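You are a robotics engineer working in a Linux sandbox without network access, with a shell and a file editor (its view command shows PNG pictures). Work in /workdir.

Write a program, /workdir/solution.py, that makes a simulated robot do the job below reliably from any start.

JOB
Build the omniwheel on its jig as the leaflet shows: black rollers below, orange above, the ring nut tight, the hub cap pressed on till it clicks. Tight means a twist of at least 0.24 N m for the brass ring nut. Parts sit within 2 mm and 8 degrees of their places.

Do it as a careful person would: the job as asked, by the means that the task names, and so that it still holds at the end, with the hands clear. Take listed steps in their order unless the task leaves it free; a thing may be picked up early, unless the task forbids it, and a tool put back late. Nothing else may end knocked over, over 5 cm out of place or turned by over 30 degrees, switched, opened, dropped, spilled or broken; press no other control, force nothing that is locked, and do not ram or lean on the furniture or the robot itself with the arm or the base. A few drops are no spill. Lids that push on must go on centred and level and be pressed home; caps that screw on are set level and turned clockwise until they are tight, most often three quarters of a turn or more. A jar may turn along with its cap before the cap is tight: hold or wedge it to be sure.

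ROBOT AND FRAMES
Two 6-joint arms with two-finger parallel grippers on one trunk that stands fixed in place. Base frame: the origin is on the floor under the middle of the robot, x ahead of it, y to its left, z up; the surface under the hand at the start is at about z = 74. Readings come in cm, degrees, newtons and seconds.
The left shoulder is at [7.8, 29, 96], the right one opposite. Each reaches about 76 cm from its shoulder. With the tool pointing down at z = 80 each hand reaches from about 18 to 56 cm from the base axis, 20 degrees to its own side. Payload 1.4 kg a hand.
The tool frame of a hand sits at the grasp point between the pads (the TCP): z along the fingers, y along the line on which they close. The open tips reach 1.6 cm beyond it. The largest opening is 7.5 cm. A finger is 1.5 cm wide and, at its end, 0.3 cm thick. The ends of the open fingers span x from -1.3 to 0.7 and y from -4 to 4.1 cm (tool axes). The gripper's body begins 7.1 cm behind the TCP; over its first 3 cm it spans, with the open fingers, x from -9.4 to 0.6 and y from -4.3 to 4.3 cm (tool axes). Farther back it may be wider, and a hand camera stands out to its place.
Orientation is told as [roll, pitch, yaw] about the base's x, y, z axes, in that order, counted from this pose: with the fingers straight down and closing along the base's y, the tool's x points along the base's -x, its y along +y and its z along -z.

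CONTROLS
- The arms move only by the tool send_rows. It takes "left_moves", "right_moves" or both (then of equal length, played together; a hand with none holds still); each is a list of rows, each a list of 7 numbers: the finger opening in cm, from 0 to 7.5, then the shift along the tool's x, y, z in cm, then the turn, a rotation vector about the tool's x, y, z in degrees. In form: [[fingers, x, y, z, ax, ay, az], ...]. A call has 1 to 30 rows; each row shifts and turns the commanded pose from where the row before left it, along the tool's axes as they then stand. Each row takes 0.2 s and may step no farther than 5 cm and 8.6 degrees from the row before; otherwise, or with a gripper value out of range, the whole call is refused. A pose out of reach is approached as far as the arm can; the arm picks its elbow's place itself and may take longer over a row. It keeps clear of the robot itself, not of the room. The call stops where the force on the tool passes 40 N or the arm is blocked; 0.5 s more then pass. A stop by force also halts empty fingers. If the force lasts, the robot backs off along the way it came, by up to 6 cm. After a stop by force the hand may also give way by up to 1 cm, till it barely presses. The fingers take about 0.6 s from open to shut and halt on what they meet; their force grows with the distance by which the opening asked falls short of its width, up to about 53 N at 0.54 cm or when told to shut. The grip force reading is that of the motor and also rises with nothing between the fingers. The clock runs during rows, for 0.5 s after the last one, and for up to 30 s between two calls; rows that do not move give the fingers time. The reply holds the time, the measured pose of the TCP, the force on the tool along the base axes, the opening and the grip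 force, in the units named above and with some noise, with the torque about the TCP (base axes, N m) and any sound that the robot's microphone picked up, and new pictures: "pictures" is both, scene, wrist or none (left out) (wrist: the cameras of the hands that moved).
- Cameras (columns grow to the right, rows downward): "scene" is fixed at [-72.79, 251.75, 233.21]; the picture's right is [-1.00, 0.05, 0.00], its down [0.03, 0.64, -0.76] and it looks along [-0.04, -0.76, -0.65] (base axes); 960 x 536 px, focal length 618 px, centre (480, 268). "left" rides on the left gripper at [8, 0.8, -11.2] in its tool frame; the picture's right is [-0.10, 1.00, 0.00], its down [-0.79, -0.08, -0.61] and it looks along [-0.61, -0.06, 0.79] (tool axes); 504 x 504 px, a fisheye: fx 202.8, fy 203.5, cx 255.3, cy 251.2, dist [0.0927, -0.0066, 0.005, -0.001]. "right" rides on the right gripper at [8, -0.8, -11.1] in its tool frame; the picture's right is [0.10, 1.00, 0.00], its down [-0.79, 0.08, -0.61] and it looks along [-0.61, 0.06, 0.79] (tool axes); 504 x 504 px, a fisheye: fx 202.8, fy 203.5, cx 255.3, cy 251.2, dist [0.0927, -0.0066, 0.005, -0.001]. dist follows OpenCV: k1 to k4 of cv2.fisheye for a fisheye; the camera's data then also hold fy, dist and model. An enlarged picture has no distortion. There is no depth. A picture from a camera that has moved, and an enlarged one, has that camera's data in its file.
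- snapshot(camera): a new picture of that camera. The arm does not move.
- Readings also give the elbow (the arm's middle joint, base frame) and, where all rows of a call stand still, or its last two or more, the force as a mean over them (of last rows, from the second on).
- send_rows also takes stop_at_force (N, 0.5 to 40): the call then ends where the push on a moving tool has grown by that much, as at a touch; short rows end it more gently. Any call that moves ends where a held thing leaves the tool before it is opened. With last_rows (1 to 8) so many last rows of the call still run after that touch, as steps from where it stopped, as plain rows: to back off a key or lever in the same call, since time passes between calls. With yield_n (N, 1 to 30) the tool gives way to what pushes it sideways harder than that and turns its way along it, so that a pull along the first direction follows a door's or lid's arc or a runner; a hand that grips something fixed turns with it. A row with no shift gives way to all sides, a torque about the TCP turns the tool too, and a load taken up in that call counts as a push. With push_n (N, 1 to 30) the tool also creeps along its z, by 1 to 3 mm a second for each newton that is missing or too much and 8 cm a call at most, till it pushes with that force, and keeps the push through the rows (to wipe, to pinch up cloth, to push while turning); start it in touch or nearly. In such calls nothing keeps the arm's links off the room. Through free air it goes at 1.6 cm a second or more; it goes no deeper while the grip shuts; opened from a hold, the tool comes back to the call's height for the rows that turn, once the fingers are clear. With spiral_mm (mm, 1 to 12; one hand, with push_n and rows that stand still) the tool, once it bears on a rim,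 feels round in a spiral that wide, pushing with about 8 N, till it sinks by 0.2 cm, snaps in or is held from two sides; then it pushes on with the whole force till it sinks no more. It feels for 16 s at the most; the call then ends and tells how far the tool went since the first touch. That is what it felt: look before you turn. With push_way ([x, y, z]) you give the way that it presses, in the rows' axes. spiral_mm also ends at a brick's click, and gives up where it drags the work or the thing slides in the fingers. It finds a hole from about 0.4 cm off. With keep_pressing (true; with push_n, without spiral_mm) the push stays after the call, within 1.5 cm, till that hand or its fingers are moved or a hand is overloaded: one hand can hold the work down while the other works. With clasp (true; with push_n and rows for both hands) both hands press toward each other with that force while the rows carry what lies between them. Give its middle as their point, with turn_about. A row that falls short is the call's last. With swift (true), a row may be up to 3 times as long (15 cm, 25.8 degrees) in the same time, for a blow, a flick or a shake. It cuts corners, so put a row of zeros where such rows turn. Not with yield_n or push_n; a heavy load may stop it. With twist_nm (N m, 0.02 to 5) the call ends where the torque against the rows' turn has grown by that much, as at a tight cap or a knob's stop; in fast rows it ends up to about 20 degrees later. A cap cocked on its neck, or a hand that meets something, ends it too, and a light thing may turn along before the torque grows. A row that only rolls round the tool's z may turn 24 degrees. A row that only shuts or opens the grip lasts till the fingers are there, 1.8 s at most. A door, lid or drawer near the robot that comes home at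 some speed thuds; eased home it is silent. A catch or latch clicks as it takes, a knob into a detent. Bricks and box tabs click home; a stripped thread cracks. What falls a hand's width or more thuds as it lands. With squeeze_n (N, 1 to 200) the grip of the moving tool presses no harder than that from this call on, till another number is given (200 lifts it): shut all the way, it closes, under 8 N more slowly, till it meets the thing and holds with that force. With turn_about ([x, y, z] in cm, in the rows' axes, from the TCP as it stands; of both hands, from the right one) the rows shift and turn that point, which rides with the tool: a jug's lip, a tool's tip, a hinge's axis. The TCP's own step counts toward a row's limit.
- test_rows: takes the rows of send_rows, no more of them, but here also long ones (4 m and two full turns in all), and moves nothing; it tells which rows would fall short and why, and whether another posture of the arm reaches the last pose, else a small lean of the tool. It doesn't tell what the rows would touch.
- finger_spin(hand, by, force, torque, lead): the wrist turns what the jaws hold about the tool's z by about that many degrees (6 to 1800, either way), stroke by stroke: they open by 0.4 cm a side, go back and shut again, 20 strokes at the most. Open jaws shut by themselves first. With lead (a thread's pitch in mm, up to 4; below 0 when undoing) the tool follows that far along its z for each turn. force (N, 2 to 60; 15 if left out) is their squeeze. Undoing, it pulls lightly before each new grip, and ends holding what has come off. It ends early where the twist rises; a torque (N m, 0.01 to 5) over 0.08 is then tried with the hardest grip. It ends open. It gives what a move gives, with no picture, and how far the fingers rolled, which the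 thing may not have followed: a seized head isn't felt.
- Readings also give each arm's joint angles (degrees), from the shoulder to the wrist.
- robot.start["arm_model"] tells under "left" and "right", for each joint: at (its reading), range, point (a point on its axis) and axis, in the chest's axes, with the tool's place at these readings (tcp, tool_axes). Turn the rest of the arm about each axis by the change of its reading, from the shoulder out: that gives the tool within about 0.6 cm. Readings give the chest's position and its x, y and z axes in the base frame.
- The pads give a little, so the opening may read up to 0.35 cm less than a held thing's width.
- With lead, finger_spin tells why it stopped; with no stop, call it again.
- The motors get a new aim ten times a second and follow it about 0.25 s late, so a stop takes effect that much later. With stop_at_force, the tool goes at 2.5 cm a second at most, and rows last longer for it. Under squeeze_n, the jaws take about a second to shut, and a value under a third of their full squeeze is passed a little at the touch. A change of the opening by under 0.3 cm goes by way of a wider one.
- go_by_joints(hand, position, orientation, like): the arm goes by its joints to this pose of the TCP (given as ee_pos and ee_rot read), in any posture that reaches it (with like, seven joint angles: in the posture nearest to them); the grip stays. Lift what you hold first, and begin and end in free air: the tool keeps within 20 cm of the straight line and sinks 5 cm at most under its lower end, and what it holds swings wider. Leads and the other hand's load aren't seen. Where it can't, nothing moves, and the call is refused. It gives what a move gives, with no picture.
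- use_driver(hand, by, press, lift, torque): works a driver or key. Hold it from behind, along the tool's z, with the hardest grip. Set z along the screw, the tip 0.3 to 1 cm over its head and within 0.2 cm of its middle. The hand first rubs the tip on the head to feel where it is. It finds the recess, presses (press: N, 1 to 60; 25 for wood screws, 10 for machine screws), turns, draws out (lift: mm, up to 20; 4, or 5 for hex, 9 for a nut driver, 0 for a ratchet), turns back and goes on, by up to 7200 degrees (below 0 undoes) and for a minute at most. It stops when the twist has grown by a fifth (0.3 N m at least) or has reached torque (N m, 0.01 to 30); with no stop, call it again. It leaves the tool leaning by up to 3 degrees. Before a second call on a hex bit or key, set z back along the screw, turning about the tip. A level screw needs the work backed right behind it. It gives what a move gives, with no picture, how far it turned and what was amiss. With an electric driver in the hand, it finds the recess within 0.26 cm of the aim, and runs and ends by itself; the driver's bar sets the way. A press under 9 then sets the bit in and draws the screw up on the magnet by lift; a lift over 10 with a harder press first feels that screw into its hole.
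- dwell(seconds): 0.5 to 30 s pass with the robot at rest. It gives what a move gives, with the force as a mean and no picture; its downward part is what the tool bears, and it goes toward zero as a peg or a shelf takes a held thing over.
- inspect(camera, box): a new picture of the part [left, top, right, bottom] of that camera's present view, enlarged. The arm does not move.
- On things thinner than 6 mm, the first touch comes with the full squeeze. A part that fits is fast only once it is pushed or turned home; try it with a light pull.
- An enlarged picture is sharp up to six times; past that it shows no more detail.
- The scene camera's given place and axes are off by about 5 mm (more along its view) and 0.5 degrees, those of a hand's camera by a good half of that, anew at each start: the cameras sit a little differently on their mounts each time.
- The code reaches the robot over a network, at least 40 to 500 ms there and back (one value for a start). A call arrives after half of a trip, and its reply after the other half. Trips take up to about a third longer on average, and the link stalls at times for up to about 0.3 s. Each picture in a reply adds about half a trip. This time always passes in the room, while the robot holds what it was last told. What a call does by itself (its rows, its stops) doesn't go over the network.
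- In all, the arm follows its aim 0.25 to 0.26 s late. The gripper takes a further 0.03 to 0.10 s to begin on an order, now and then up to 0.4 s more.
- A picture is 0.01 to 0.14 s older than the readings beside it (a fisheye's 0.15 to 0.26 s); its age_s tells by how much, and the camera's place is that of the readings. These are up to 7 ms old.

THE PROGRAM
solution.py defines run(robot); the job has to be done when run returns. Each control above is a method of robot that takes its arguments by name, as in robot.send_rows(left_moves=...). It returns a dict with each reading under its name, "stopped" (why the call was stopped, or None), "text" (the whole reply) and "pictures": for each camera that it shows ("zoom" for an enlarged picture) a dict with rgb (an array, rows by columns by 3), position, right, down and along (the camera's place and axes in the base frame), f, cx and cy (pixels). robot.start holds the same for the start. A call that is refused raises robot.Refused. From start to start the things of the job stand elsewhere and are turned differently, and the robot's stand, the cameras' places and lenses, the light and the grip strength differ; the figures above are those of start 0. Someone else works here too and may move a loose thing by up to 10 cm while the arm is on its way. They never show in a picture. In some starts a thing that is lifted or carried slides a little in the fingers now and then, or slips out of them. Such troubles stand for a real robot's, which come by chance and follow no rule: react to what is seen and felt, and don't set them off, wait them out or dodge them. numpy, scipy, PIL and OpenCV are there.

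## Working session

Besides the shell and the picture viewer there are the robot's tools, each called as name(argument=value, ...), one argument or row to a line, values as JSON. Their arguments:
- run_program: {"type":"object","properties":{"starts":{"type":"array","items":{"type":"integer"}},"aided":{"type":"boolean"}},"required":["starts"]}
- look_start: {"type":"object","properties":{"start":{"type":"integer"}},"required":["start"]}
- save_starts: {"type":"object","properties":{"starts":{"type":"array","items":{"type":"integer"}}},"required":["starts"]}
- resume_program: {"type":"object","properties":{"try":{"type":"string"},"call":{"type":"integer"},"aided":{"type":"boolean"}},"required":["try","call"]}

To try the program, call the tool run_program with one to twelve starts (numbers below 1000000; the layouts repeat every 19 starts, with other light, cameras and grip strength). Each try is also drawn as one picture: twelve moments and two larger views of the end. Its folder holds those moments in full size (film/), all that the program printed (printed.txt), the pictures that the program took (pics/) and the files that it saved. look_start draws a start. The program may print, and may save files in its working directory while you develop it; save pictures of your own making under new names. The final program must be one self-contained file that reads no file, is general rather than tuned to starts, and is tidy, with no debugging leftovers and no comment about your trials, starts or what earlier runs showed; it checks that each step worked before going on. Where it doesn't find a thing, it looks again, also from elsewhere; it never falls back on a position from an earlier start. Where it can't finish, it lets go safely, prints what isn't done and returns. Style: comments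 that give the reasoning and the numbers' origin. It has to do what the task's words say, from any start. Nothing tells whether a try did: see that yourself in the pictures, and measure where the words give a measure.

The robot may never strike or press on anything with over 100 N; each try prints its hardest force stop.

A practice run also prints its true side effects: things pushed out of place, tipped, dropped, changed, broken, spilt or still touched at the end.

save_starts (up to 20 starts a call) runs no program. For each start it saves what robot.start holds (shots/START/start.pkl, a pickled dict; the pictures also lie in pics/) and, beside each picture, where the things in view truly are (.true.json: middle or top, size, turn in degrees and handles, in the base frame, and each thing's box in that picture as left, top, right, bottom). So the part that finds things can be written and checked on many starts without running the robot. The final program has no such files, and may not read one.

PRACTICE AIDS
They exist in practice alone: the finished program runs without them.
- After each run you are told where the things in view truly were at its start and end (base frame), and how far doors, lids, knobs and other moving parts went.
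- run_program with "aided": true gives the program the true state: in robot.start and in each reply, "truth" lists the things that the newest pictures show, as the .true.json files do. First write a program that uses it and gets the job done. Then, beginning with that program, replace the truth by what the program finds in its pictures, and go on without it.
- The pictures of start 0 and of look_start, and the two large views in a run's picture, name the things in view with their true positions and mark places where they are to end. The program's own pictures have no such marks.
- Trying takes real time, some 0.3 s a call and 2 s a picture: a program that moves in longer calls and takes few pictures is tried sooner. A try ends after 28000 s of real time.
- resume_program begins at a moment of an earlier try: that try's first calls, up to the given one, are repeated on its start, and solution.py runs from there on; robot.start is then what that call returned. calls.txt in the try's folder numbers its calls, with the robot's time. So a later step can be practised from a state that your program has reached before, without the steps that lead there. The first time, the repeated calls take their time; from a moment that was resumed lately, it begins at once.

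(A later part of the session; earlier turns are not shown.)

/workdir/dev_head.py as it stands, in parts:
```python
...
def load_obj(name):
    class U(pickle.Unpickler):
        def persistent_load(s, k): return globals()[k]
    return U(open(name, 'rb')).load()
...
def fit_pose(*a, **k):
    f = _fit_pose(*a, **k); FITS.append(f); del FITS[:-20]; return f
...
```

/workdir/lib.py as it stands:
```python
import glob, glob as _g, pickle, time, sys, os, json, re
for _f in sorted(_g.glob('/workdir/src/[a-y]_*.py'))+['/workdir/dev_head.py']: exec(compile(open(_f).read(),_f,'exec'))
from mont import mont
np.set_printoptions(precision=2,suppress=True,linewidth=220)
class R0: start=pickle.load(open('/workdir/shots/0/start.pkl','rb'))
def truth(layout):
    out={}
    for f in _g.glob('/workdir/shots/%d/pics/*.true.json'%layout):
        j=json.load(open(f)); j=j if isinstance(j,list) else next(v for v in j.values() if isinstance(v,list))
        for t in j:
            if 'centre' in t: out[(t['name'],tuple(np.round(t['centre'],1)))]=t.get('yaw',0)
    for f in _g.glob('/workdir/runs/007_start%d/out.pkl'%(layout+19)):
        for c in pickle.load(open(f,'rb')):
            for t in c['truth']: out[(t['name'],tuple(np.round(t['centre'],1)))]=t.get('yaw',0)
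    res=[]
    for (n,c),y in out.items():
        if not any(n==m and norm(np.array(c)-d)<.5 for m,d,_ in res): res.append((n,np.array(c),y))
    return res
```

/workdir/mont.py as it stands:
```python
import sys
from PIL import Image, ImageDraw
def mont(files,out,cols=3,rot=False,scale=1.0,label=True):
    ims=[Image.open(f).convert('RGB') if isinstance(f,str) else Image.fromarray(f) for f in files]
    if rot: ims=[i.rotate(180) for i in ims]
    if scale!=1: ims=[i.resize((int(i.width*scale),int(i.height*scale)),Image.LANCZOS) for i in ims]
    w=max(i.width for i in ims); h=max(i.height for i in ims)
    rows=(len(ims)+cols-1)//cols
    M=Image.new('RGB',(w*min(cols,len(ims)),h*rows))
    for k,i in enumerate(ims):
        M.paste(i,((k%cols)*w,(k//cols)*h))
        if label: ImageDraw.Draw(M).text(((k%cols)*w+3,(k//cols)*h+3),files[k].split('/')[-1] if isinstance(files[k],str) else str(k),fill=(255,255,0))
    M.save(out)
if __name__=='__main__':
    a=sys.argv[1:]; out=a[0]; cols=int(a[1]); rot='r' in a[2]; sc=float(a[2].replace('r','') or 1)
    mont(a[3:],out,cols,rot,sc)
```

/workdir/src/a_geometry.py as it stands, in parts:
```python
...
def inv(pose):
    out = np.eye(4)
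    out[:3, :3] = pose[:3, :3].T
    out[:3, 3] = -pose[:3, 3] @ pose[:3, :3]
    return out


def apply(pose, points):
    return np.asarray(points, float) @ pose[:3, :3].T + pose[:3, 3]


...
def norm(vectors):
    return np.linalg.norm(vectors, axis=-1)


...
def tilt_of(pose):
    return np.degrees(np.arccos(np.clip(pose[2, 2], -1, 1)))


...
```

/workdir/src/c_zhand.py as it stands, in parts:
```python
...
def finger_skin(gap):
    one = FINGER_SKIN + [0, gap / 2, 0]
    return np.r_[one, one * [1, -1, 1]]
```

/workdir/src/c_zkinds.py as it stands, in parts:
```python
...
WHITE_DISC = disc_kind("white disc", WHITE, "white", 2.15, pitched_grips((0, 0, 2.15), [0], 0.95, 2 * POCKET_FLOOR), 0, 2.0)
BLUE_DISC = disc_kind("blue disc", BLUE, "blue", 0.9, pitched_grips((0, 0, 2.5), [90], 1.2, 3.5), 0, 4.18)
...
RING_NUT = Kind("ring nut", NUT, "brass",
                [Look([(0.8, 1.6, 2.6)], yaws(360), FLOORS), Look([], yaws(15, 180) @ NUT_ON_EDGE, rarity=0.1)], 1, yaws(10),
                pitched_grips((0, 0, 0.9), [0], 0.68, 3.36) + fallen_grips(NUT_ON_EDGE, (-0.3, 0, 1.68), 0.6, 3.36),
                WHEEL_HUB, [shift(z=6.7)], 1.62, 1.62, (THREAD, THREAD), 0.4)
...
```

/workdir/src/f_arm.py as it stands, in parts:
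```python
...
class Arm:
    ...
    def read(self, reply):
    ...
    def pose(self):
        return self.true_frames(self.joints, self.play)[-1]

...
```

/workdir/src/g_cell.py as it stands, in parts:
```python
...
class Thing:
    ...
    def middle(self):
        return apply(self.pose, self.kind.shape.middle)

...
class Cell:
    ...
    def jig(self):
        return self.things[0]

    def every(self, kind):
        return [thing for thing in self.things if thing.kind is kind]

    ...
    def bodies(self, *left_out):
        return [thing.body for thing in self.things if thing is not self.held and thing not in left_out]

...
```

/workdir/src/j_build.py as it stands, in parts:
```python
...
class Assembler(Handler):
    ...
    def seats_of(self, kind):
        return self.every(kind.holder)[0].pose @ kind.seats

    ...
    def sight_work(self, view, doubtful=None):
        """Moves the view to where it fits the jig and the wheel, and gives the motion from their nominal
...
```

```bash
cd /workdir && for d in runs/03[89]_* runs/04[02]_*; do echo "$d first $(grep NUT $d/notes.txt | head -1 | awk '{print $4}') last $(grep NUT $d/notes.txt | tail -2 | awk '{print $4}' | tr '\n' ' ') | $(grep 'sits blue' $d/notes.txt | tail -1 | cut -d[ -f3) | $(grep 'sits ring' $d/notes.txt | tail -1| cut -d[ -f3) | $(grep 'sits hub cap' $d/notes.txt | tail -1| cut -d[ -f3 | cut -c1-18)"; done; P=runs/042_start151/pics; Q=runs/042_start150/pics; python mont.py m.jpg 3 1.3 $(ls $P/*zoom.png | tail -2) runs/042_start151/o530_work.jpg $(ls $Q/*zoom.png | tail -2) runs/042_start151/o675_work.jpg
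```

```text
runs/038_start100 first 0.87 last 0.05 0.02  | -0.01  0.01 -0.08 -0.27  0.12 -0.25] |  0.01  0.   -0.05 -0.27 -0.06 -0.51] |  0.01 -0.02 -0.04 
runs/038_start101 first 0.91 last 0.04 0.05  |  0.01 -0.04 -0.04 -0.12 -0.44 -0.06] |  0.03  0.01 -0.05  0.35  0.22  0.06] | -0.01  0.    0.04 
runs/038_start102 first 0.9 last 0.01 -0.01  |  0.04  0.01 -0.05  0.14 -0.51  0.27] |  0.   -0.03 -0.03  0.65  0.04 -0.  ] |  0.02 -0.02 -0.04 
runs/038_start103 first 0.87 last -0.0 0.01  |  0.01  0.01 -0.07  0.16 -0.16  0.29] |  0.01  0.   -0.02  0.47  0.21 -0.14] |  0.03 -0.   -0.04 
runs/038_start104 first 0.89 last 0.05 0.04  |  0.02  0.01 -0.06  0.08 -0.32 -0.51] |  0.   -0.02 -0.04  0.6  -0.15  0.1 ] |  0.    0.   -0.03 
runs/038_start105 first 0.86 last -0.01 -0.01  |  0.01  0.01 -0.07  0.01 -0.13  0.54] |  0.    0.01 -0.06  0.68 -0.19 -0.07] | -0.01  0.01 -0.02 
runs/038_start106 first 0.83 last 0.0 -0.02  | -0.02  0.03 -0.07  0.2  -0.01  0.6 ] | -0.02 -0.01 -0.04  0.8   0.   -0.36] | -0.02 -0.01  0.01 
runs/038_start107 first 0.88 last -0.03 -0.06  | -0.   -0.   -0.06 -0.01 -0.01  0.1 ] | -0.01 -0.04 -0.01  1.08 -0.16 -0.37] | -0.01 -0.01 -0.02 
runs/038_start108 first 0.85 last 0.03 -0.0  |  0.02  0.01 -0.07 -0.03 -0.19  0.89] | -0.01 -0.   -0.06  0.15  0.18 -0.09] | -0.    0.01 -0.04 
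runs/038_start109 first 0.84 last 0.01 0.0  |  0.01  0.01 -0.05  0.2  -0.41  0.33] | -0.    0.02 -0.03  0.18  0.35 -0.15] | -0.    0.01 -0.03 
runs/039_start110 first 0.88 last 0.09 0.01  |  0.    0.   -0.06 -0.1  -0.49  0.24] |  0.01  0.03 -0.03  0.74 -0.15 -0.42] |  0.02  0.01 -0.05 
runs/039_start111 first 0.87 last -0.0 -0.01  |  0.02 -0.   -0.06 -0.04 -0.01  0.44] |  0.   -0.01 -0.03  0.49  0.14  0.15] | -0.01 -0.02 -0.03 
runs/039_start112 first 0.87 last -0.02 -0.03  | -0.   -0.01 -0.07 -0.15 -0.36 -0.44] |  0.01 -0.02 -0.03  0.57  0.01 -0.35] |  0.01 -0.02 -0.01 
runs/039_start113 first 0.84 last -0.04 -0.01  |  0.01  0.   -0.07 -0.03 -0.1   0.27] |  0.01  0.   -0.04  0.76 -0.17 -0.08] | -0.01 -0.02 -0.01 
runs/039_start114 first 0.88 last 0.1 0.03  |  0.   -0.   -0.05 -0.17 -0.15  0.57] | -0.    0.01 -0.02  0.08  0.25 -0.17] | -0.01  0.01 -0.02 
runs/039_start115 first 0.86 last -0.0 -0.0  | -0.   -0.02 -0.05 -0.04 -0.08  0.18] |  0.    0.03 -0.04  0.38  0.09 -0.13] | -0.03  0.02  0.02 
runs/039_start116 first 0.86 last -0.02 -0.01  |  0.01  0.01 -0.07  0.26 -0.24  0.06] | -0.02  0.01 -0.05  0.49  0.03  0.31] | -0.    0.01 -0.06 
runs/039_start117 first 0.87 last 0.01 0.0  | -0.01 -0.   -0.06 -0.09 -0.04  0.15] | -0.01 -0.   -0.05 -0.1   0.21 -0.04] | -0.05 -0.01 -0.01 
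runs/039_start118 first 0.86 last -0.04 -0.03  |  0.01  0.02 -0.08  0.04 -0.04  0.86] |  0.01  0.01 -0.04  0.58  0.05 -0.02] | -0.02 -0.   -0.02 
runs/039_start127 first 0.88 last 0.04 0.0  | -0.01  0.01 -0.06  0.08 -0.34  0.4 ] | -0.   -0.01 -0.03  0.48  0.33 -0.23] |  0.01 -0.01 -0.03 
runs/040_start119 first 0.87 last 0.01 -0.0  | -0.01 -0.   -0.06  0.12  0.09  0.51] |  0.01  0.   -0.06  0.03 -0.08  0.06] |  0.    0.01  0.01 
runs/040_start120 first 0.87 last -0.0 -0.0  | -0.    0.03 -0.05  0.07 -0.18  0.02] |  0.02  0.01 -0.03  0.11  0.48 -0.09] | -0.02  0.01  0.03 
runs/040_start121 first 0.87 last 0.03 0.03  |  0.   -0.01 -0.06  0.02 -0.32  0.31] | -0.02  0.01 -0.03  0.28 -0.   -0.52] | -0.01  0.01 -0.03 
runs/040_start122 first 0.86 last 0.01 0.0  |  0.02  0.02 -0.08 -0.28 -0.01  0.22] | -0.01 -0.02 -0.04  0.75  0.04  0.4 ] |  0.   -0.01 -0.   
runs/040_start123 first 0.86 last -0.01 0.01  |  0.   -0.   -0.06 -0.07 -0.08  0.7 ] |  0.   -0.01 -0.04  0.49  0.18  0.04] | -0.02  0.01  0.02 
runs/040_start124 first 0.85 last 0.01 0.02  |  0.01 -0.   -0.07  0.08 -0.21  0.03] |  0.01 -0.01 -0.04  0.26  0.07 -0.23] |  0.01 -0.01  0.02 
runs/040_start125 first 0.88 last 0.09 0.02  |  0.01  0.02 -0.06  0.12 -0.16  0.15] | -0.01  0.   -0.03  0.68  0.04 -0.47] | -0.02  0.01  0.04 
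runs/040_start126 first 0.88 last 0.04 -0.02  |  0.02 -0.01 -0.05  0.02 -0.09 -0.12] | -0.01 -0.02 -0.05  0.54 -0.2  -0.3 ] | -0.01  0.    0.01 
runs/040_start128 first 0.86 last 0.06 0.0  |  0.04  0.01 -0.07 -0.01 -0.07  0.82] |  0.02 -0.   -0.02  0.17  0.2  -0.17] | -0.    0.01  0.03 
runs/040_start135 first 0.86 last 0.04 -0.03  |  0.05  0.01 -0.09  0.14 -0.41 -0.23] |  0.01  0.02 -0.01  0.46  0.17 -0.28] | -0.   -0.   -0.03 
runs/040_start136 first 0.9 last 0.09 0.0  | -0.   -0.01 -0.06 -0.08 -0.2   0.09] |  0.01 -0.   -0.04  0.03  0.17 -0.32] | -0.01  0.02  0.04 
runs/040_start146 first  last  |  |  | 
runs/042_start147 first 0.87 last 0.03 0.01  | -0.02  0.02 -0.07  0.1   0.26  0.47] |  0.    0.01 -0.04  0.31  0.17  0.32] | -0.    0.02  0.02 
runs/042_start148 first 0.88 last 0.01 -0.02  | -0.02 -0.   -0.06  0.01 -0.27  0.01] |  0.01  0.   -0.03  0.86  0.48 -0.25] |  0.01 -0.01 -0.02 
runs/042_start149 first 0.84 last -0.02 -0.02  | -0.01 -0.03 -0.05 -0.06  0.29  0.94] |  0.03  0.   -0.03 -0.32  0.57  0.2 ] | -0.04 -0.    0.03 
runs/042_start150 first 0.86 last -0.03 -0.03  |  0.02 -0.01 -0.06 -0.05 -0.48 -0.  ] | -0.    0.02 -0.04  0.27 -0.03 -0.16] | -0.02  0.01 -0.01 
runs/042_start151 first 0.84 last 0.1 0.08  |  0.03  0.02 -0.06 -0.18 -0.28  0.17] | 0.01 0.   0.05 0.3  0.15 0.03] | -0.04 -0.01 -0.02 
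runs/042_start152 first 0.84 last 0.08 -0.01  |  0.02  0.02 -0.05  0.17 -0.12  0.56] | -0.02  0.   -0.03  0.38  0.27 -0.18] | -0.04  0.02  0.05 
runs/042_start153 first 0.85 last 0.01 -0.01  |  0.    0.02 -0.05  0.02 -0.2   0.38] | -0.01  0.01 -0.04  0.12  0.19 -0.01] | -0.02 -0.01  0.   
runs/042_start154 first 0.88 last 0.0 0.0  | -0.01  0.01 -0.07 -0.08 -0.4   0.03] | -0.02  0.02 -0.04  0.31 -0.17  0.2 ] | -0.02  0.   -0.04 
runs/042_start155 first 0.91 last 0.06 0.01  | -0.01 -0.02 -0.07 -0.12 -0.26  0.07] |  0.01  0.01 -0.04 -0.05  0.33 -0.24] | -0.01  0.01  0.   
runs/042_start156 first 0.88 last -0.01 -0.01  |  0.01  0.01 -0.06 -0.37 -0.68  0.25] | -0.02 -0.03 -0.03  0.61  0.17 -0.27] | -0.02 -0.02 -0.02 
runs/042_start157 first 0.84 last -0.0 0.03  |  0.    0.02 -0.06  0.18  0.1   0.47] |  0.01 -0.01 -0.03  0.84  0.26 -0.14] |  0.02 -0.    0.04 
runs/042_start165 first 0.89 last 0.04 -0.02  | -0.01 -0.01 -0.06  0.15 -0.28 -0.29] | -0.    0.01 -0.01  0.31  0.52  0.11] | -0.    0.01  0.04 
```

View /workdir/m.jpg

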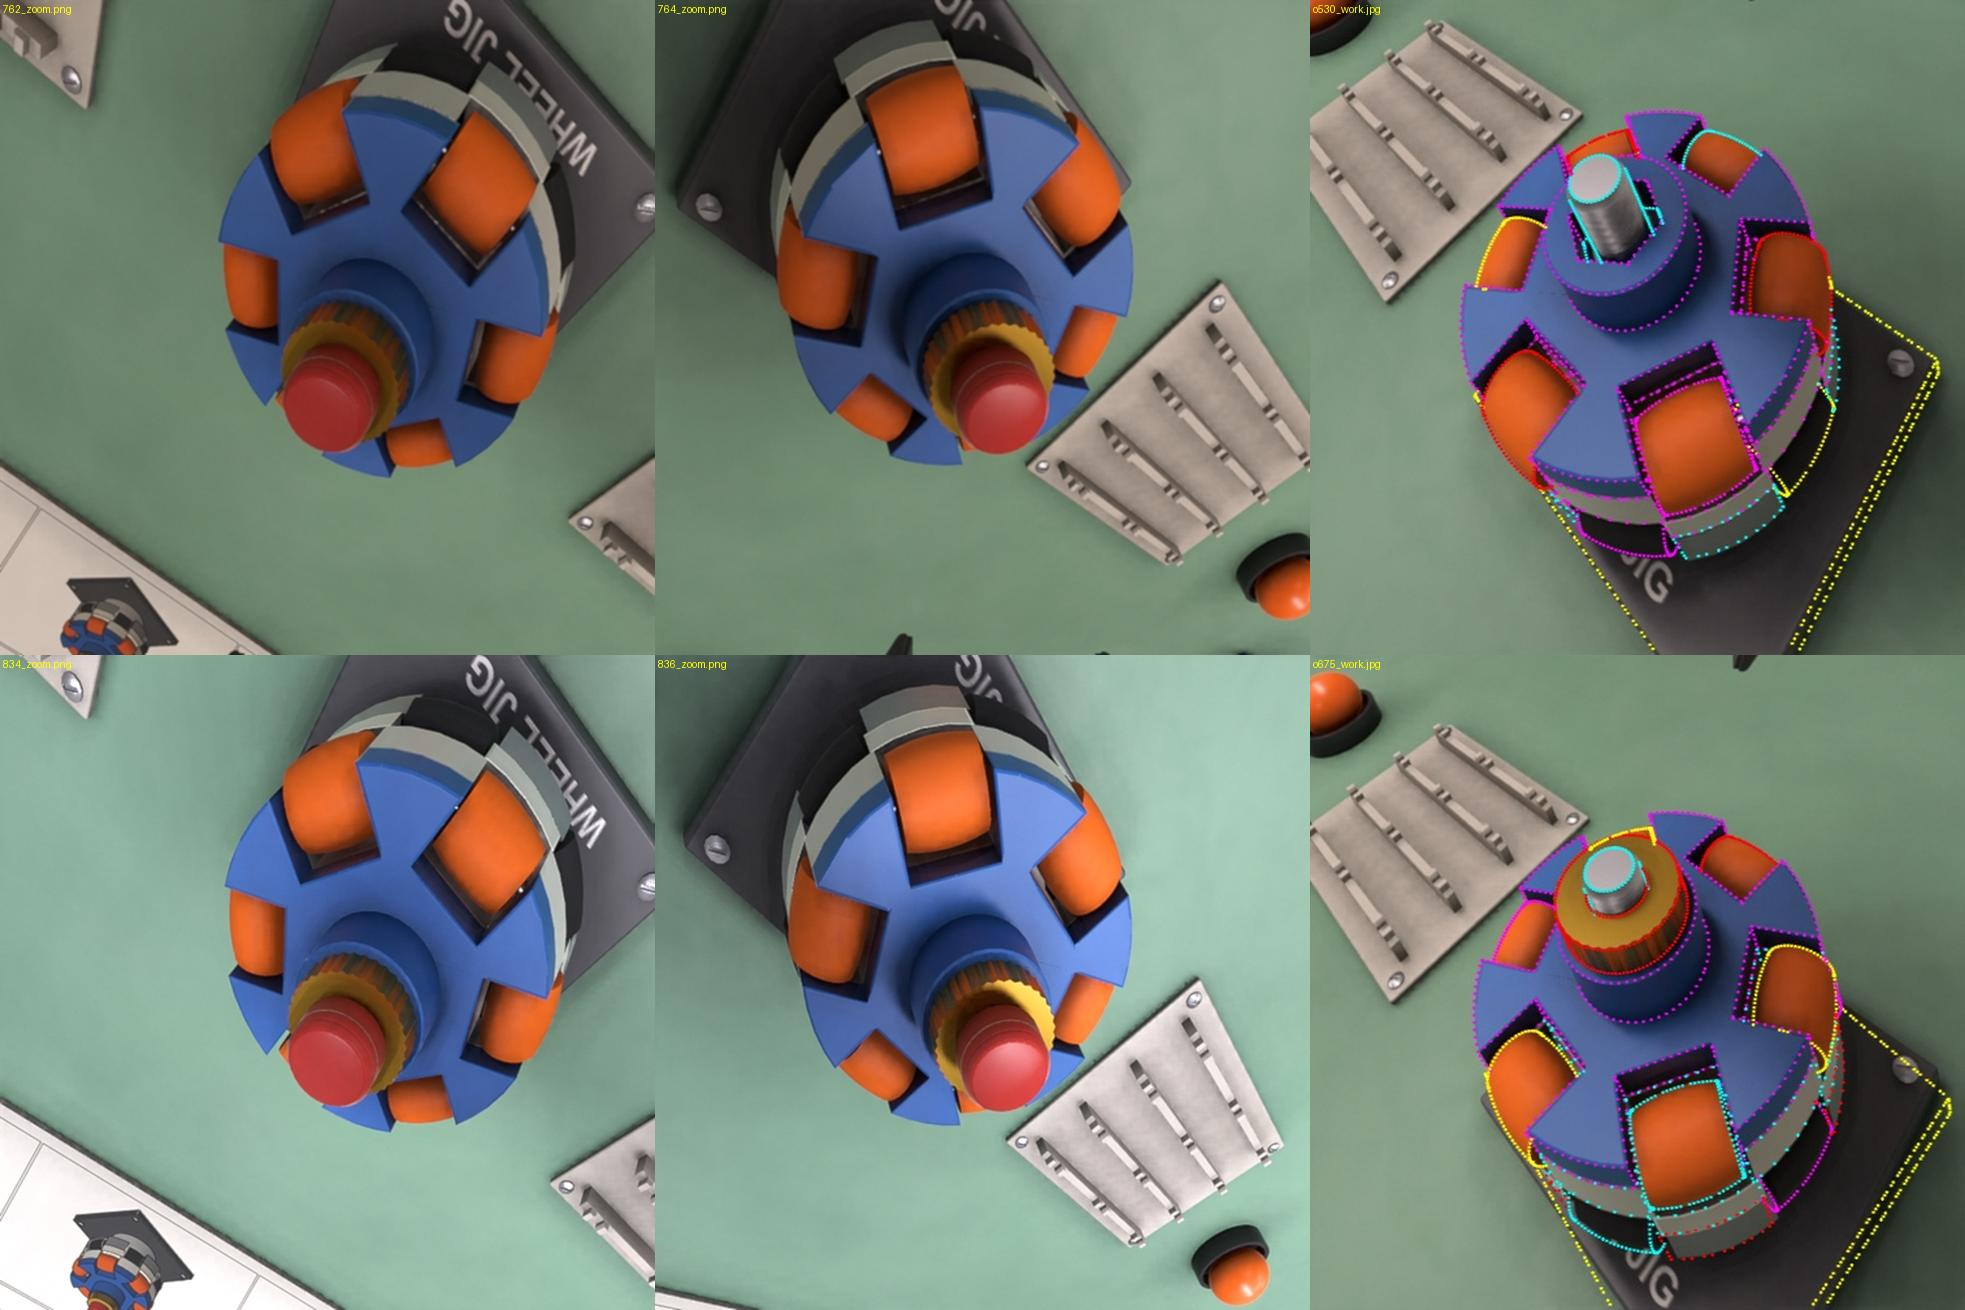

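```bash
cd /workdir && cat > t7.py <<'E'
from lib import *
import lib
lib.note=lambda *a:None
for d,ns in (('042_start151',(528,530,550,594,605,627,634,641,649,656,673,675,700,702)),('042_start150',None)):
    fs=sorted(glob.glob('runs/%s/h[0-9]*.pkl'%d))
    if ns is None: fs=fs[-9:]
    for f in fs:
        n=int(re.findall(r'\d+',f)[-1])
        if ns and n not in ns: continue
        c,view,db=load_obj(f); c.sight_work(view,db); out=[]
        for k in (WHITE_DISC,BLUE_DISC,RING_NUT):
            t=c.every(k)[0]
            if norm(t.middle[:2]-c.jig.middle[:2])>1: continue
            S=c.seats_of(k)[0]
            ft=fit_pose(view,k.shape,t.pose,[.05,.05,.2,1,1,2],c.bodies(t),0.2); out.append((ft.pose[:3,3]-S[:3,3],round(tilt_of(ft.pose),1),round(ft.support,2)))
        print(d,n,*out)
E
python t7.py | sed 's/np.float64//g; s/array//g'; awk -F'[][ ]' '$2>=641 && $2<=672' runs/042_start151/notes.txt | cut -c1-170; for s in 150 152 153; do echo; grep -E "NUT|STOPPED|push [13]" runs/042_start$s/notes.txt | tail -14 | head -13| cut -c1-110; done
```

```text
042_start151 530 (([-0.01, -0.01, -0.03]), (0.4), (0.61)) (([ 0.  ,  0.03, -0.05]), (0.2), (0.69))
042_start151 528 (([-0.01, -0.01,  0.02]), (0.2), (0.62)) (([ 0.01,  0.03, -0.06]), (0.6), (0.66))
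042_start151 550 (([-0.  , -0.02, -0.04]), (0.6), (0.62)) (([-0.01,  0.02, -0.03]), (0.3), (0.7)) (([-0.03, -0.01,  0.85]), (0.3), (0.68))
042_start151 594 (([ 0.01, -0.01,  0.05]), (0.0), (0.6)) (([-0.01,  0.01, -0.04]), (0.8), (0.62)) (([-0.01, -0.02,  0.48]), (0.3), (0.65))
042_start151 605 (([ 0.01, -0.01,  0.04]), (0.1), (0.7)) (([-0.01,  0.01, -0.05]), (0.5), (0.63)) (([-0.01, -0.04,  0.42]), (0.2), (0.6))
042_start151 627 (([ 0.01, -0.02,  0.07]), (0.1), (0.7)) (([-0.  ,  0.01, -0.03]), (0.7), (0.64)) (([ 0.02, -0.06,  0.28]), (0.3), (0.64))
042_start151 634 (([ 0.01, -0.02,  0.06]), (0.0), (0.68)) (([-0.  ,  0.  , -0.02]), (0.3), (0.64)) (([ 0.01, -0.06,  0.21]), (0.2), (0.58))
042_start151 641 (([ 0.01, -0.02,  0.07]), (0.2), (0.66)) (([-0.  , -0.  , -0.01]), (0.3), (0.62)) (([ 0.02, -0.05,  0.15]), (0.3), (0.63))
042_start151 649 (([ 0.01, -0.02,  0.06]), (0.1), (0.68)) (([-0.  ,  0.01, -0.03]), (0.6), (0.63)) (([ 0.02, -0.05,  0.1 ]), (0.2), (0.59))
042_start151 656 (([ 0.01, -0.  , -0.02]), (0.2), (0.68)) (([-0.01, -0.  , -0.03]), (0.2), (0.63)) (([ 0.02, -0.04,  0.09]), (0.0), (0.56))
042_start151 675 (([-0.02, -0.02, -0.06]), (0.9), (0.58)) (([ 0.02,  0.02, -0.05]), (0.1), (0.66)) (([0.01, 0.01, 0.04]), (0.2), (0.6))
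042_start151 673 (([-0.04, -0.01, -0.02]), (0.9), (0.62)) (([ 0.02,  0.01, -0.03]), (0.3), (0.66)) (([0.  , 0.01, 0.06]), (0.2), (0.67))
042_start151 702 (([-0.01, -0.02, -0.06]), (0.8), (0.58)) (([ 0.01,  0.02, -0.04]), (0.3), (0.66)) (([-0.01,  0.01,  0.04]), (0.1), (0.55))
042_start151 700 (([-0.04, -0.01, -0.03]), (0.9), (0.61)) (([ 0.02,  0.01, -0.03]), (0.3), (0.68)) (([ 0.  , -0.  ,  0.05]), (0.2), (0.64))
042_start150 707 (([ 0.01, -0.02,  0.06]), (0.1), (0.67)) (([-0.01,  0.01, -0.05]), (0.6), (0.63)) (([ 0.01, -0.02, -0.02]), (0.3), (0.6))
042_start150 717 (([ 0.01, -0.02,  0.04]), (0.1), (0.64)) (([-0.  ,  0.01, -0.03]), (0.7), (0.64)) (([ 0.01, -0.01, -0.03]), (0.4), (0.59))
042_start150 739 (([ 0.01, -0.03,  0.02]), (0.4), (0.61)) (([ 0.01,  0.01, -0.03]), (0.3), (0.7)) (([-0.01,  0.01, -0.04]), (0.1), (0.65))
042_start150 737 (([-0.03, -0.01,  0.07]), (0.4), (0.65)) (([ 0.01, -0.  , -0.02]), (0.3), (0.71)) (([-0.01,  0.01, -0.03]), (0.1), (0.67))
042_start150 753 (([-0.02, -0.03,  0.02]), (0.5), (0.67)) (([ 0.01,  0.  , -0.03]), (0.4), (0.66)) (([-0.01,  0.  , -0.02]), (0.1), (0.51))
042_start150 755 (([-0.01, -0.04,  0.01]), (0.5), (0.66)) (([ 0.01, -0.01, -0.02]), (0.4), (0.63)) (([-0.01, -0.01, -0.01]), (0.1), (0.49))
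042_start150 761 (([-0.01, -0.04,  0.02]), (0.4), (0.67)) (([ 0.01, -0.  , -0.01]), (0.5), (0.62)) (([-0.01,  0.02, -0.03]), (0.3), (0.45))
042_start150 772 (([-0.  , -0.03,  0.02]), (0.5), (0.61)) (([ 0.01,  0.01, -0.02]), (0.3), (0.7)) (([-0.01,  0.01, -0.02]), (0.1), (0.6))
042_start150 770 (([-0.05, -0.  ,  0.07]), (0.6), (0.63)) (([ 0.01, -0.  , -0.01]), (0.1), (0.72)) (([-0.  ,  0.01, -0.01]), (0.1), (0.66))
[641 1274]   work True sup [0.46 0.49 0.62 0.6  0.6 ] off [ 0.06 -0.06  0.06  0.01 -0.54 -3.26]
[641 1274] NUT 0.15 0.64 0.39
[642 1277]     glide [-0.03 -0.01 -0.25] err [-0.02  0.06  0.12] rot 0.24 F [-0.9 -1.2 -0.2] Tz 0.04
[643 1280]    fingers 0 -> 3.22 12.9
[645 1291]     push 1.5 F [-7.  -5.3 -0.4] T [ 0.09 -0.11  0.12] yaw 58.22 lag [ 0.23  0.13  0.46  0.99 -0.37  0.45] z 85.18 gap 3.21
[647 1293]    fingers 4.66 -> 4.7 0.1
[649 1297]   work True sup [0.56 0.58 0.58 0.59 0.58] off [ 0.07 -0.07  0.11 -0.02 -0.37 -3.02]
[649 1297] NUT 0.1 0.59 0.13
[650 1301]     glide [-0.06 -0.03 -0.21] err [-0.09 -0.05 -0.04] rot 0.33 F [-8.2 -3.9 -0.9] Tz -0.06
[651 1303]    fingers 0 -> 3.38 9.3
[652 1305]    STOPPED stopped in row 5 (right hand): the torque grew by the amount asked; the commanded pose is now the measured one
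[652 1305]     push 1.5 F [-8.1 -5.6 -1.5] T [ 0.06 -0.06  0.1 ] yaw -166.52 lag [0. 0. 0. 0. 0. 0.] z 85.04 gap 3.23
[654 1308]    fingers 4.66 -> 4.6 0.1
[656 1309]   work True sup [0.5  0.5  0.53 0.52 0.51] off [ 0.04 -0.1   0.12  0.04 -0.29 -6.84]
[656 1309] NUT 0.08 0.56 0.08
[657 1312]     glide [-0.2   0.05 -0.1 ] err [ 0.08 -0.13 -0.3 ] rot 0.83 F [4.8 3.6 0.8] Tz -0.03
[658 1313]     glide [-0.08  0.13  0.3 ] err [ 0.05 -0.14 -0.3 ] rot 0.75 F [-6.9 -4.5 -1.4] Tz -0.02
[659 1314]     glide [-0.05  0.14  0.3 ] err [ 0.1  -0.1  -0.06] rot 0.47 F [3.8 3.  1.1] Tz -0.04
[660 1316]     glide [-0.1   0.1   0.06] err [ 0.01 -0.17 -0.22] rot 0.62 F [-2.9 -1.4 -1.1] Tz -0.02
[661 1317]     glide [-0.01  0.17  0.22] err [ 0.11 -0.09  0.02] rot 0.52 F [-7.4 -4.1 -0.3] Tz 0.04
[662 1318]     glide [-0.11  0.09 -0.02] err [ 0.08 -0.12  0.03] rot 0.33 F [3.7 2.2 0.4] Tz -0.03
[663 1320]     glide [-0.08  0.12 -0.03] err [ 0.16 -0.05  0.07] rot 0.43 F [-2.3 -2.  -0.3] Tz -0.04
[664 1322]    fingers 0 -> 3.31 34.6
[665 1323]     push 3 F [-8.7 -4.9  1.3] T [ 0.04 -0.16  0.25] yaw -155.93 lag [ 0.51  0.19  0.78  0.92 -1.25  1.19] z 84.91 gap 3.31
[666 1324]     push 3 F [4.2 3.3 3.5] T [ 0.   -0.05  0.34] yaw -157.51 lag [ 0.56  0.27  0.89  1.06 -1.45  1.66] z 85.01 gap 3.31
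[667 1325]     push 3 F [3.1 1.4 3.1] T [ 0.06 -0.08  0.41] yaw -159.09 lag [ 0.57  0.3   0.88  0.91 -1.32  2.13] z 84.99 gap 3.28
[668 1326]     push 3 F [-5.6 -2.6  0.9] T [ 0.06 -0.1   0.54] yaw -159.89 lag [ 0.54  0.28  0.82  0.92 -1.41  2.37] z 84.93 gap 3.28
[670 1328]    fingers 4.66 -> 4.69 0.2

[722 1316]     push 3 F [-4.2 -4.2  3.5] T [-0.1   0.09  0.28] yaw -159.18 lag [ 0.67  0.32  1.31  1.45 -1.77 
[723 1317]     push 3 F [3.5 2.1 6. ] T [-0.07  0.11  0.2 ] yaw -161.9 lag [ 0.69  0.33  1.34  1.39 -1.77  0.6
[724 1318]     push 3 F [3.8 1.7 4.4] T [-0.09  0.12  0.03] yaw -165.37 lag [ 0.67  0.34  1.39  1.23 -1.85  0.
[725 1319]     push 3 F [7.7 3.8 4.8] T [0.   0.13 0.34] yaw -168.25 lag [ 0.68  0.41  1.36  1.13 -1.78  1.46]
[726 1320]     push 3 F [1.8 1.4 4.3] T [-0.02  0.02  0.26] yaw -170.09 lag [ 0.71  0.36  1.32  1.2  -1.71  1.
[727 1320]     push 3 F [7.8 3.7 5.5] T [-0.03  0.11  0.41] yaw -172.04 lag [ 0.7   0.38  1.37  1.05 -1.77  1.
[728 1321]     push 3 F [4.1 0.5 3.9] T [0.04 0.03 0.32] yaw -172.95 lag [ 0.69  0.37  1.33  1.12 -1.65  1.74]
[729 1322]     push 3 F [4.1 1.1 5.4] T [-0.03  0.09  0.39] yaw -174.85 lag [ 0.66  0.42  1.35  1.06 -1.82  1.
[730 1323]     push 3 F [5.4 1.5 5.9] T [-0.01  0.06  0.36] yaw -175.48 lag [ 0.67  0.41  1.36  1.19 -1.84  2.
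[731 1324]     push 3 F [ 3.  -0.3  4.6] T [0.03 0.07 0.38] yaw -177.29 lag [ 0.66  0.39  1.35  0.98 -1.79  2.
[732 1325]     push 3 F [7.2 3.8 3.2] T [0.01 0.2  0.55] yaw -178.26 lag [ 0.64  0.44  1.37  1.03 -1.9   2.46]
[764 1377]     push 12 F [3.2 1.9 9.8] T [-0.02  0.    0.04] yaw 125.3 lag [ 3.66  3.07  5.11  7.81 -9.82  0.1
[765 1378]     push 15 F [ 0.4  0.5 12.9] T [-0.02  0.05  0.01] yaw 125.35 lag [  4.82   3.78   6.11   9.72 -1

[775 1449]    STOPPED stopped in row 25 (left hand): the torque grew by the amount asked; the commanded pose i
[775 1449]     push 1.5 F [-2.   0.4 -0.9] T [ 0.03 -0.01  0.05] yaw -33.9 lag [0. 0. 0. 0. 0. 0.] z 85.28 gap
[779 1457] NUT -0.01 0.53 1.04
[783 1463]     push 3 F [ 3.3 -2.   3.8] T [0.09 0.06 0.19] yaw 174.7 lag [ 0.43 -0.35  1.1  -0.97 -1.18  1.55
[784 1464]     push 3 F [-2.3  0.9  2.5] T [0.06 0.08 0.29] yaw 171.92 lag [ 0.4  -0.31  1.07 -1.   -1.09  1.8
[785 1464]     push 3 F [-2.   1.1  2. ] T [0.   0.07 0.3 ] yaw 170.44 lag [ 0.34 -0.38  1.06 -0.91 -1.05  2.2
[786 1465]     push 3 F [-7.3  2.3  1.1] T [-0.1 -0.1  0.4] yaw 168.51 lag [ 0.31 -0.42  1.03 -0.77 -0.89  2.2
[787 1466]     push 3 F [ 0.4 -0.7  2.9] T [0.08 0.01 0.4 ] yaw 167.57 lag [ 0.36 -0.36  1.07 -0.95 -1.05  2.4
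[788 1467]     push 3 F [ 0.8 -0.2  2.9] T [0.02 0.05 0.39] yaw 166.84 lag [ 0.36 -0.33  1.07 -0.96 -1.05  2.7
[789 1468]     push 3 F [ 4.2 -2.7  2.1] T [-0.01 -0.03  0.37] yaw 165.75 lag [ 0.4  -0.33  1.11 -1.01 -0.9   
[790 1469]     push 3 F [-2.3  0.   2.1] T [ 0.02 -0.04  0.46] yaw 164.26 lag [ 0.37 -0.32  1.06 -1.03 -0.93  
[791 1470]     push 3 F [-7.2  2.4  1.5] T [-0.1  -0.21  0.53] yaw 163.27 lag [ 0.31 -0.45  1.04 -0.83 -0.68  
[821 1526]     push 12 F [-0.7  0.3 11.5] T [0.05 0.04 0.  ] yaw 69.52 lag [ 1.55 -0.79  3.42 -2.63 -5.11 -0.0

[724 1365]     push 1.5 F [7.8 5.8 1.8] T [-0.01  0.03  0.08] yaw 14.86 lag [ 0.2   0.29  0.24  0.42 -0.98  0.
[728 1373] NUT 0.01 0.58 0.26
[731 1386]    STOPPED stopped in row 26 (right hand): the torque grew by the amount asked; the commanded pose 
[731 1386]     push 1.5 F [ 0.8 -0.7  0. ] T [-0.03  0.04 -0.03] yaw 130.47 lag [0. 0. 0. 0. 0. 0.] z 85.09 ga
[735 1391] NUT -0.01 0.58 0.21
[741 1401]     push 3 F [6.4 3.4 2. ] T [-0.02  0.07  0.16] yaw -135.87 lag [ 0.49  0.16  1.04  0.6  -1.42  0.
[742 1402]     push 3 F [-6.6 -4.   1.6] T [ 0.03 -0.04  0.21] yaw -138.36 lag [ 0.46  0.15  0.97  0.46 -1.2  
[743 1403]     push 3 F [2.3 0.8 5. ] T [ 0.   -0.01  0.25] yaw -141.48 lag [ 0.45  0.23  1.    0.5  -1.37  1.
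[744 1404]     push 3 F [2.4 1.6 4.8] T [-0.01  0.1   0.3 ] yaw -143.05 lag [ 0.43  0.22  1.    0.55 -1.55  1.
[745 1405]     push 3 F [2.6 1.1 4.9] T [-0.06  0.12  0.37] yaw -144.57 lag [ 0.44  0.2   1.    0.66 -1.6   2.
[746 1406]     push 3 F [3.2 1.2 4.8] T [-0.04  0.08  0.36] yaw -146.86 lag [ 0.42  0.24  1.    0.7  -1.82  2.
[747 1407]     push 3 F [6.9 1.1 3.5] T [0.01 0.08 0.54] yaw -148.23 lag [ 0.38  0.35  1.02  0.75 -1.92  2.68]
[778 1456]     push 12 F [ 0.8 -0.3  8.4] T [ 0.04 -0.01 -0.02] yaw 115.05 lag [ 3.52  2.1   4.13  5.35 -9.22 
```

```bash
cd /workdir && for d in runs/03[89]_* runs/04[02]_*; do echo "${d#runs/} $(grep '!stroke' $d/notes.txt | tail -1 | cut -d' ' -f4-) | light: $(awk '/!stroke/{f=1} /INSTALLED ring/{f=0} f&&/fingers 0 /&&$NF<20{print $6}' $d/notes.txt | sort -n | sed -n '1p;$p' | tr '\n' ' ') hard: $(awk '/!stroke/{f=1} /INSTALLED ring/{f=0} f&&/fingers 0 /&&$NF>=20{print $6}' $d/notes.txt | tr '\n' ' ') | $(grep 'push 3 ' $d/notes.txt | sed -n '1p;$p' | sed 's/.*yaw \([-0-9.]*\).* z /\1 z/' | tr '\n' ' ') n $(grep -c 'push 3 ' $d/notes.txt)"; done
```

```text
038_start100 left 0.0 232.0 | light: 3.22 3.35  hard: 3.16  | -178.28 z84.93 gap 3.16 164.87 z84.9 gap 3.17  n 12
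038_start101 right 6.0 224.0 | light: 3.16 3.26  hard: 3.26  | -129.81 z84.91 gap 3.26 -165.23 z84.94 gap 3.17  n 17
038_start102 left 12.0 208.0 | light: 3.17 3.36  hard: 3.29  | 161.15 z85.1 gap 3.29 138.19 z84.98 gap 3.14  n 11
038_start103 left 12.0 224.0 | light: 3.16 3.28  hard: 3.26  | 169.52 z85.18 gap 3.26 148.97 z85.11 gap 3.15  n 11
038_start104 left 6.0 224.0 | light: 3.2 3.28  hard: 3.31  | 176.39 z85.22 gap 3.31 141.84 z85.18 gap 3.2  n 19
038_start105 left 6.0 224.0 | light: 3.2 3.26  hard: 3.27  | 175.34 z85.03 gap 3.26 151.85 z85.02 gap 3.15  n 11
038_start106 left 6.0 224.0 | light: 3.18 3.35  hard: 3.19  | 175.4 z85.15 gap 3.19 163.01 z85.12 gap 3.19  n 11
038_start107 left 30.0 144.0 | light: 3.2 3.33  hard: 0.0 3.22  | 130.88 z84.9 gap 3.22 63.55 z84.94 gap 3.24  n 39
038_start108 left 0.0 232.0 | light: 3.21 3.36  hard: 3.19  | 174.52 z85.33 gap 3.18 159.89 z85.27 gap 3.16  n 10
038_start109 left 0.0 224.0 | light: 3.2 3.29  hard: 3.29  | 174.54 z85.03 gap 3.31 144.25 z85.01 gap 3.16  n 15
039_start110 left 12.0 208.0 | light: 3.26 3.37  hard: 3.17  | 161.99 z85.09 gap 3.17 155.66 z85.14 gap 3.17  n 5
039_start111 right 24.0 152.0 | light: 3.17 3.23  hard: 3.31  | -155.36 z85.22 gap 3.31 176.02 z85.1 gap 3.18  n 16
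039_start112 right 18.0 160.0 | light: 3.19 3.39  hard: 3.16  | -157.24 z85.03 gap 3.19 -173.83 z85.0 gap 3.16  n 9
039_start113 right 18.0 152.0 | light: 3.2 3.27  hard: 3.26  | -156.14 z84.94 gap 3.26 138.7 z84.95 gap 3.15  n 35
039_start114 left 6.0 224.0 | light: 3.18 3.34  hard: 3.29  | 174.54 z85.3 gap 3.29 140.73 z85.26 gap 3.16  n 20
039_start115 right 12.0 216.0 | light: 3.24 3.35  hard: 3.28  | -135.5 z85.09 gap 3.28 -146.94 z85.17 gap 3.28  n 8
039_start116 left 6.0 224.0 | light: 3.21 3.34  hard: 3.27  | 168.73 z85.11 gap 3.27 158.73 z85.19 gap 3.27  n 8
039_start117 left 0.0 232.0 | light: 3.2 3.35  hard: 3.28  | -178.0 z84.8 gap 3.28 167.4 z84.77 gap 3.32  n 11
039_start118 left 24.0 160.0 | light: 3.19 3.5  hard: 3.25  | 132.38 z85.19 gap 3.25 66.89 z85.13 gap 3.15  n 32
039_start127 left 0.0 232.0 | light: 3.23 3.35  hard: 3.19  | 174.39 z85.12 gap 3.17 156.43 z85.11 gap 3.16  n 14
040_start119 left 0.0 232.0 | light: 3.19 3.36  hard: 3.15  | -178.8 z84.9 gap 3.15 170.79 z84.88 gap 3.15  n 7
040_start120 right 6.0 224.0 | light: 3.17 3.29  hard: 3.17  | -129.48 z84.93 gap 3.17 168.58 z84.96 gap 3.18  n 38
040_start121 left 12.0 224.0 | light: 3.21 3.28  hard: 3.28  | 169.47 z85.14 gap 3.28 143.45 z85.1 gap 3.16  n 13
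040_start122 left 6.0 224.0 | light: 3.19 3.28  hard: 3.29  | 168.67 z85.02 gap 3.29 122.93 z84.96 gap 3.17  n 20
040_start123 left 6.0 224.0 | light: 3.21 3.31  hard: 3.29  | 176.55 z84.94 gap 3.29 93.21 z84.94 gap 3.13  n 49
040_start124 left 6.0 224.0 | light: 3.21 3.26  hard: 3.3  | 174.97 z85.0 gap 3.3 109.44 z85.06 gap 3.16  n 29
040_start125 left 6.0 224.0 | light: 3.21 3.35  hard: 3.17  | 175.04 z85.19 gap 3.17 164.52 z85.21 gap 3.17  n 8
040_start126 left 30.0 144.0 | light: 3.16 3.36  hard: 3.29  | 131.05 z85.05 gap 3.29 78.76 z84.97 gap 3.3  n 28
040_start128 left 0.0 232.0 | light: 3.23 3.35  hard: 3.25  | -178.06 z85.13 gap 3.25 168.74 z85.11 gap 3.25  n 11
040_start135 left 6.0 224.0 | light: 3.2 3.35  hard: 3.19  | 169.22 z84.99 gap 3.19 156.8 z85.01 gap 3.2  n 11
040_start136 left 0.0 232.0 | light: 3.2 3.35  hard: 3.26  | -178.53 z84.97 gap 3.26 117.97 z84.9 gap 3.3  n 38
040_start146  | light:  hard:  |  n 0
042_start147 left 0.0 232.0 | light: 3.19 3.37  hard: 3.3  | -177.51 z85.03 gap 3.3 149.63 z85.05 gap 3.17  n 18
042_start148 left 12.0 208.0 | light: 3.27 3.36  hard: 3.23  | 160.85 z84.92 gap 3.23 115.47 z85.0 gap 3.17  n 22
042_start149 right 24.0 152.0 | light: 3.18 3.27  hard: 3.19  | -156.18 z85.24 gap 3.17 -173.74 z85.16 gap 3.17  n 14
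042_start150 right 18.0 160.0 | light: 3.18 3.35  hard: 3.26  | -156.93 z85.29 gap 3.26 -178.26 z85.21 gap 3.17  n 12
042_start151 right 18.0 152.0 | light: 3.19 3.38  hard: 3.31  | -155.93 z84.91 gap 3.31 -159.89 z84.93 gap 3.28  n 4
042_start152 left 6.0 224.0 | light: 3.19 3.35  hard: 3.25  | 174.7 z85.4 gap 3.25 163.27 z85.33 gap 3.25  n 9
042_start153 right 12.0 216.0 | light: 3.21 3.34  hard: 3.27  | -135.87 z85.23 gap 3.27 -148.23 z85.21 gap 3.28  n 7
042_start154 left 6.0 224.0 | light: 3.24 3.34  hard: 3.23  | 168.6 z84.95 gap 3.23 166.73 z84.89 gap 3.23  n 2
042_start155 left 0.0 232.0 | light: 3.24 3.35  hard: 3.27  | -178.98 z85.11 gap 3.27 167.85 z85.08 gap 3.3  n 11
042_start156 left 18.0 160.0 | light: 3.2 3.37  hard: 3.24  | 131.42 z85.08 gap 3.24 72.24 z84.94 gap 3.16  n 30
042_start157 left 0.0 232.0 | light: 3.21 3.38  hard: 3.27  | -178.44 z85.03 gap 3.27 157.16 z85.0 gap 3.19  n 15
042_start165 left 0.0 232.0 | light: 3.22 3.36  hard: 3.18  | 174.02 z84.98 gap 3.18 162.41 z84.95 gap 3.2  n 7
```

```bash
cd /workdir && cat > t8.py <<'E'
from lib import *
import lib
lib.note=lambda *a:None
d='runs/042_start151'
L=pickle.load(open(d+'/log.pkl','rb'))
ims=[]
for n,m in ((641,647),(649,654),(656,670)):
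    c,view,db=load_obj(d+'/h%d.pkl'%n); off=c.sight_work(view,db); a=c.working
    for l in L:
        if l[0]=='call' and l[2]=='send_rows' and n<=l[1]<=m:
            q=np.delete(l[4][a.name+'_joint angles'],2); a.read(l[4])
            T=inv(c.seats_of(RING_NUT)[0])@inv(off)@a.pose
            p=apply(T,finger_skin(a.gap)); h=len(p)//2
            print(l[1],'tcp',T[:3,3],'gap',a.gap,'lowest',p[p[:h,2].argmin()],p[h+p[h:,2].argmin()], 'tq',a.torque)
E
python t8.py; P=runs/042_start151; python mont.py m.jpg 3 1.3 $P/o641_work.jpg $P/o649_work.jpg $P/o656_work.jpg
```

```text
642 tcp [-0.02 -0.46  2.24] gap 4.7 lowest [-2.38 -0.33  0.55] [ 2.58 -0.75  0.51] tq [-0.01  0.06  0.04]
643 tcp [-0.03 -0.4   2.13] gap 3.22 lowest [-1.66 -0.32  0.44] [ 1.82 -0.63  0.4 ] tq [ 0.04 -0.04 -0.02]
644 tcp [-0.43  0.22  2.  ] gap 3.21 lowest [0.32 1.66 0.31] [-1.5  -1.32  0.28] tq [ 0.02 -0.08  0.08]
645 tcp [-0.23  0.23  1.97] gap 3.21 lowest [1.39 1.18 0.26] [-1.71 -0.41  0.27] tq [ 0.09 -0.11  0.12]
646 tcp [-0.19  0.32  2.03] gap 3.21 lowest [1.43 1.28 0.32] [-1.67 -0.33  0.33] tq [ 0.06 -0.07 -0.02]
647 tcp [-0.27  0.3   1.86] gap 4.7 lowest [2.   1.61 0.15] [-2.42 -0.68  0.17] tq [ 0.   -0.01 -0.04]
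650 tcp [-0.15 -0.52  2.03] gap 4.7 lowest [-2.51 -0.38  0.34] [ 2.45 -0.82  0.3 ] tq [ 0.03 -0.02 -0.06]
651 tcp [-0.07 -0.57  1.69] gap 3.38 lowest [-1.77 -0.49 -0.  ] [ 1.87 -0.82 -0.03] tq [ 0.01 -0.02  0.  ]
652 tcp [-0.15 -0.22  1.79] gap 3.23 lowest [-1.71  0.22  0.09] [ 1.62 -0.87  0.07] tq [ 0.06 -0.06  0.1 ]
653 tcp [-0.15 -0.19  1.83] gap 3.22 lowest [-1.71  0.25  0.13] [ 1.62 -0.83  0.11] tq [ 0.05 -0.06  0.01]
654 tcp [-0.14 -0.19  1.8 ] gap 4.6 lowest [-2.35  0.47  0.1 ] [ 2.28 -1.04  0.08] tq [0.   0.04 0.04]
657 tcp [-0.   -0.65  1.75] gap 4.6 lowest [-2.33 -0.64  0.07] [ 2.54 -0.82  0.01] tq [-0.03  0.05 -0.03]
658 tcp [-0.04 -0.64  1.75] gap 4.6 lowest [-2.36 -0.64  0.08] [ 2.52 -0.81  0.01] tq [ 0.02 -0.02 -0.02]
659 tcp [ 0.03 -0.63  1.99] gap 4.6 lowest [-2.28 -0.63  0.29] [ 2.6  -0.8   0.27] tq [-0.05  0.05 -0.04]
660 tcp [-0.08 -0.65  1.83] gap 4.6 lowest [-2.4  -0.65  0.15] [ 2.48 -0.82  0.1 ] tq [ 0.    0.   -0.02]
661 tcp [ 0.05 -0.63  2.07] gap 4.6 lowest [-2.26 -0.62  0.38] [ 2.61 -0.79  0.34] tq [ 0.02 -0.03  0.04]
662 tcp [ 0.   -0.64  2.08] gap 4.6 lowest [-2.31 -0.64  0.38] [ 2.57 -0.8   0.36] tq [-0.01  0.05 -0.03]
663 tcp [ 0.11 -0.62  2.11] gap 4.6 lowest [-2.2  -0.62  0.41] [ 2.68 -0.78  0.4 ] tq [ 0.01 -0.02 -0.04]
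664 tcp [ 0.02 -0.64  1.75] gap 3.31 lowest [-1.65 -0.67  0.06] [ 1.93 -0.77  0.02] tq [ 0.03 -0.07  0.04]
665 tcp [-0.06 -0.66  1.63] gap 3.31 lowest [-1.74 -0.64 -0.06] [ 1.84 -0.85 -0.1 ] tq [ 0.04 -0.16  0.25]
666 tcp [-0.01 -0.65  1.74] gap 3.31 lowest [-1.67 -0.58  0.04] [ 1.9  -0.89  0.02] tq [ 0.   -0.05  0.34]
667 tcp [-0.   -0.67  1.72] gap 3.28 lowest [-1.66 -0.56  0.03] [ 1.88 -0.96 -0.01] tq [ 0.06 -0.08  0.41]
668 tcp [-0.05 -0.69  1.66] gap 3.28 lowest [-1.7  -0.56 -0.04] [ 1.83 -1.01 -0.07] tq [ 0.06 -0.1   0.54]
669 tcp [ 0.04 -0.64  1.77] gap 3.28 lowest [-1.61 -0.53  0.08] [ 1.93 -0.95  0.05] tq [-0.02  0.08  0.18]
670 tcp [ 0.01 -0.6   1.67] gap 4.69 lowest [-2.34 -0.37 -0.01] [ 2.59 -1.01 -0.06] tq [ 0.   -0.02 -0.02]
```

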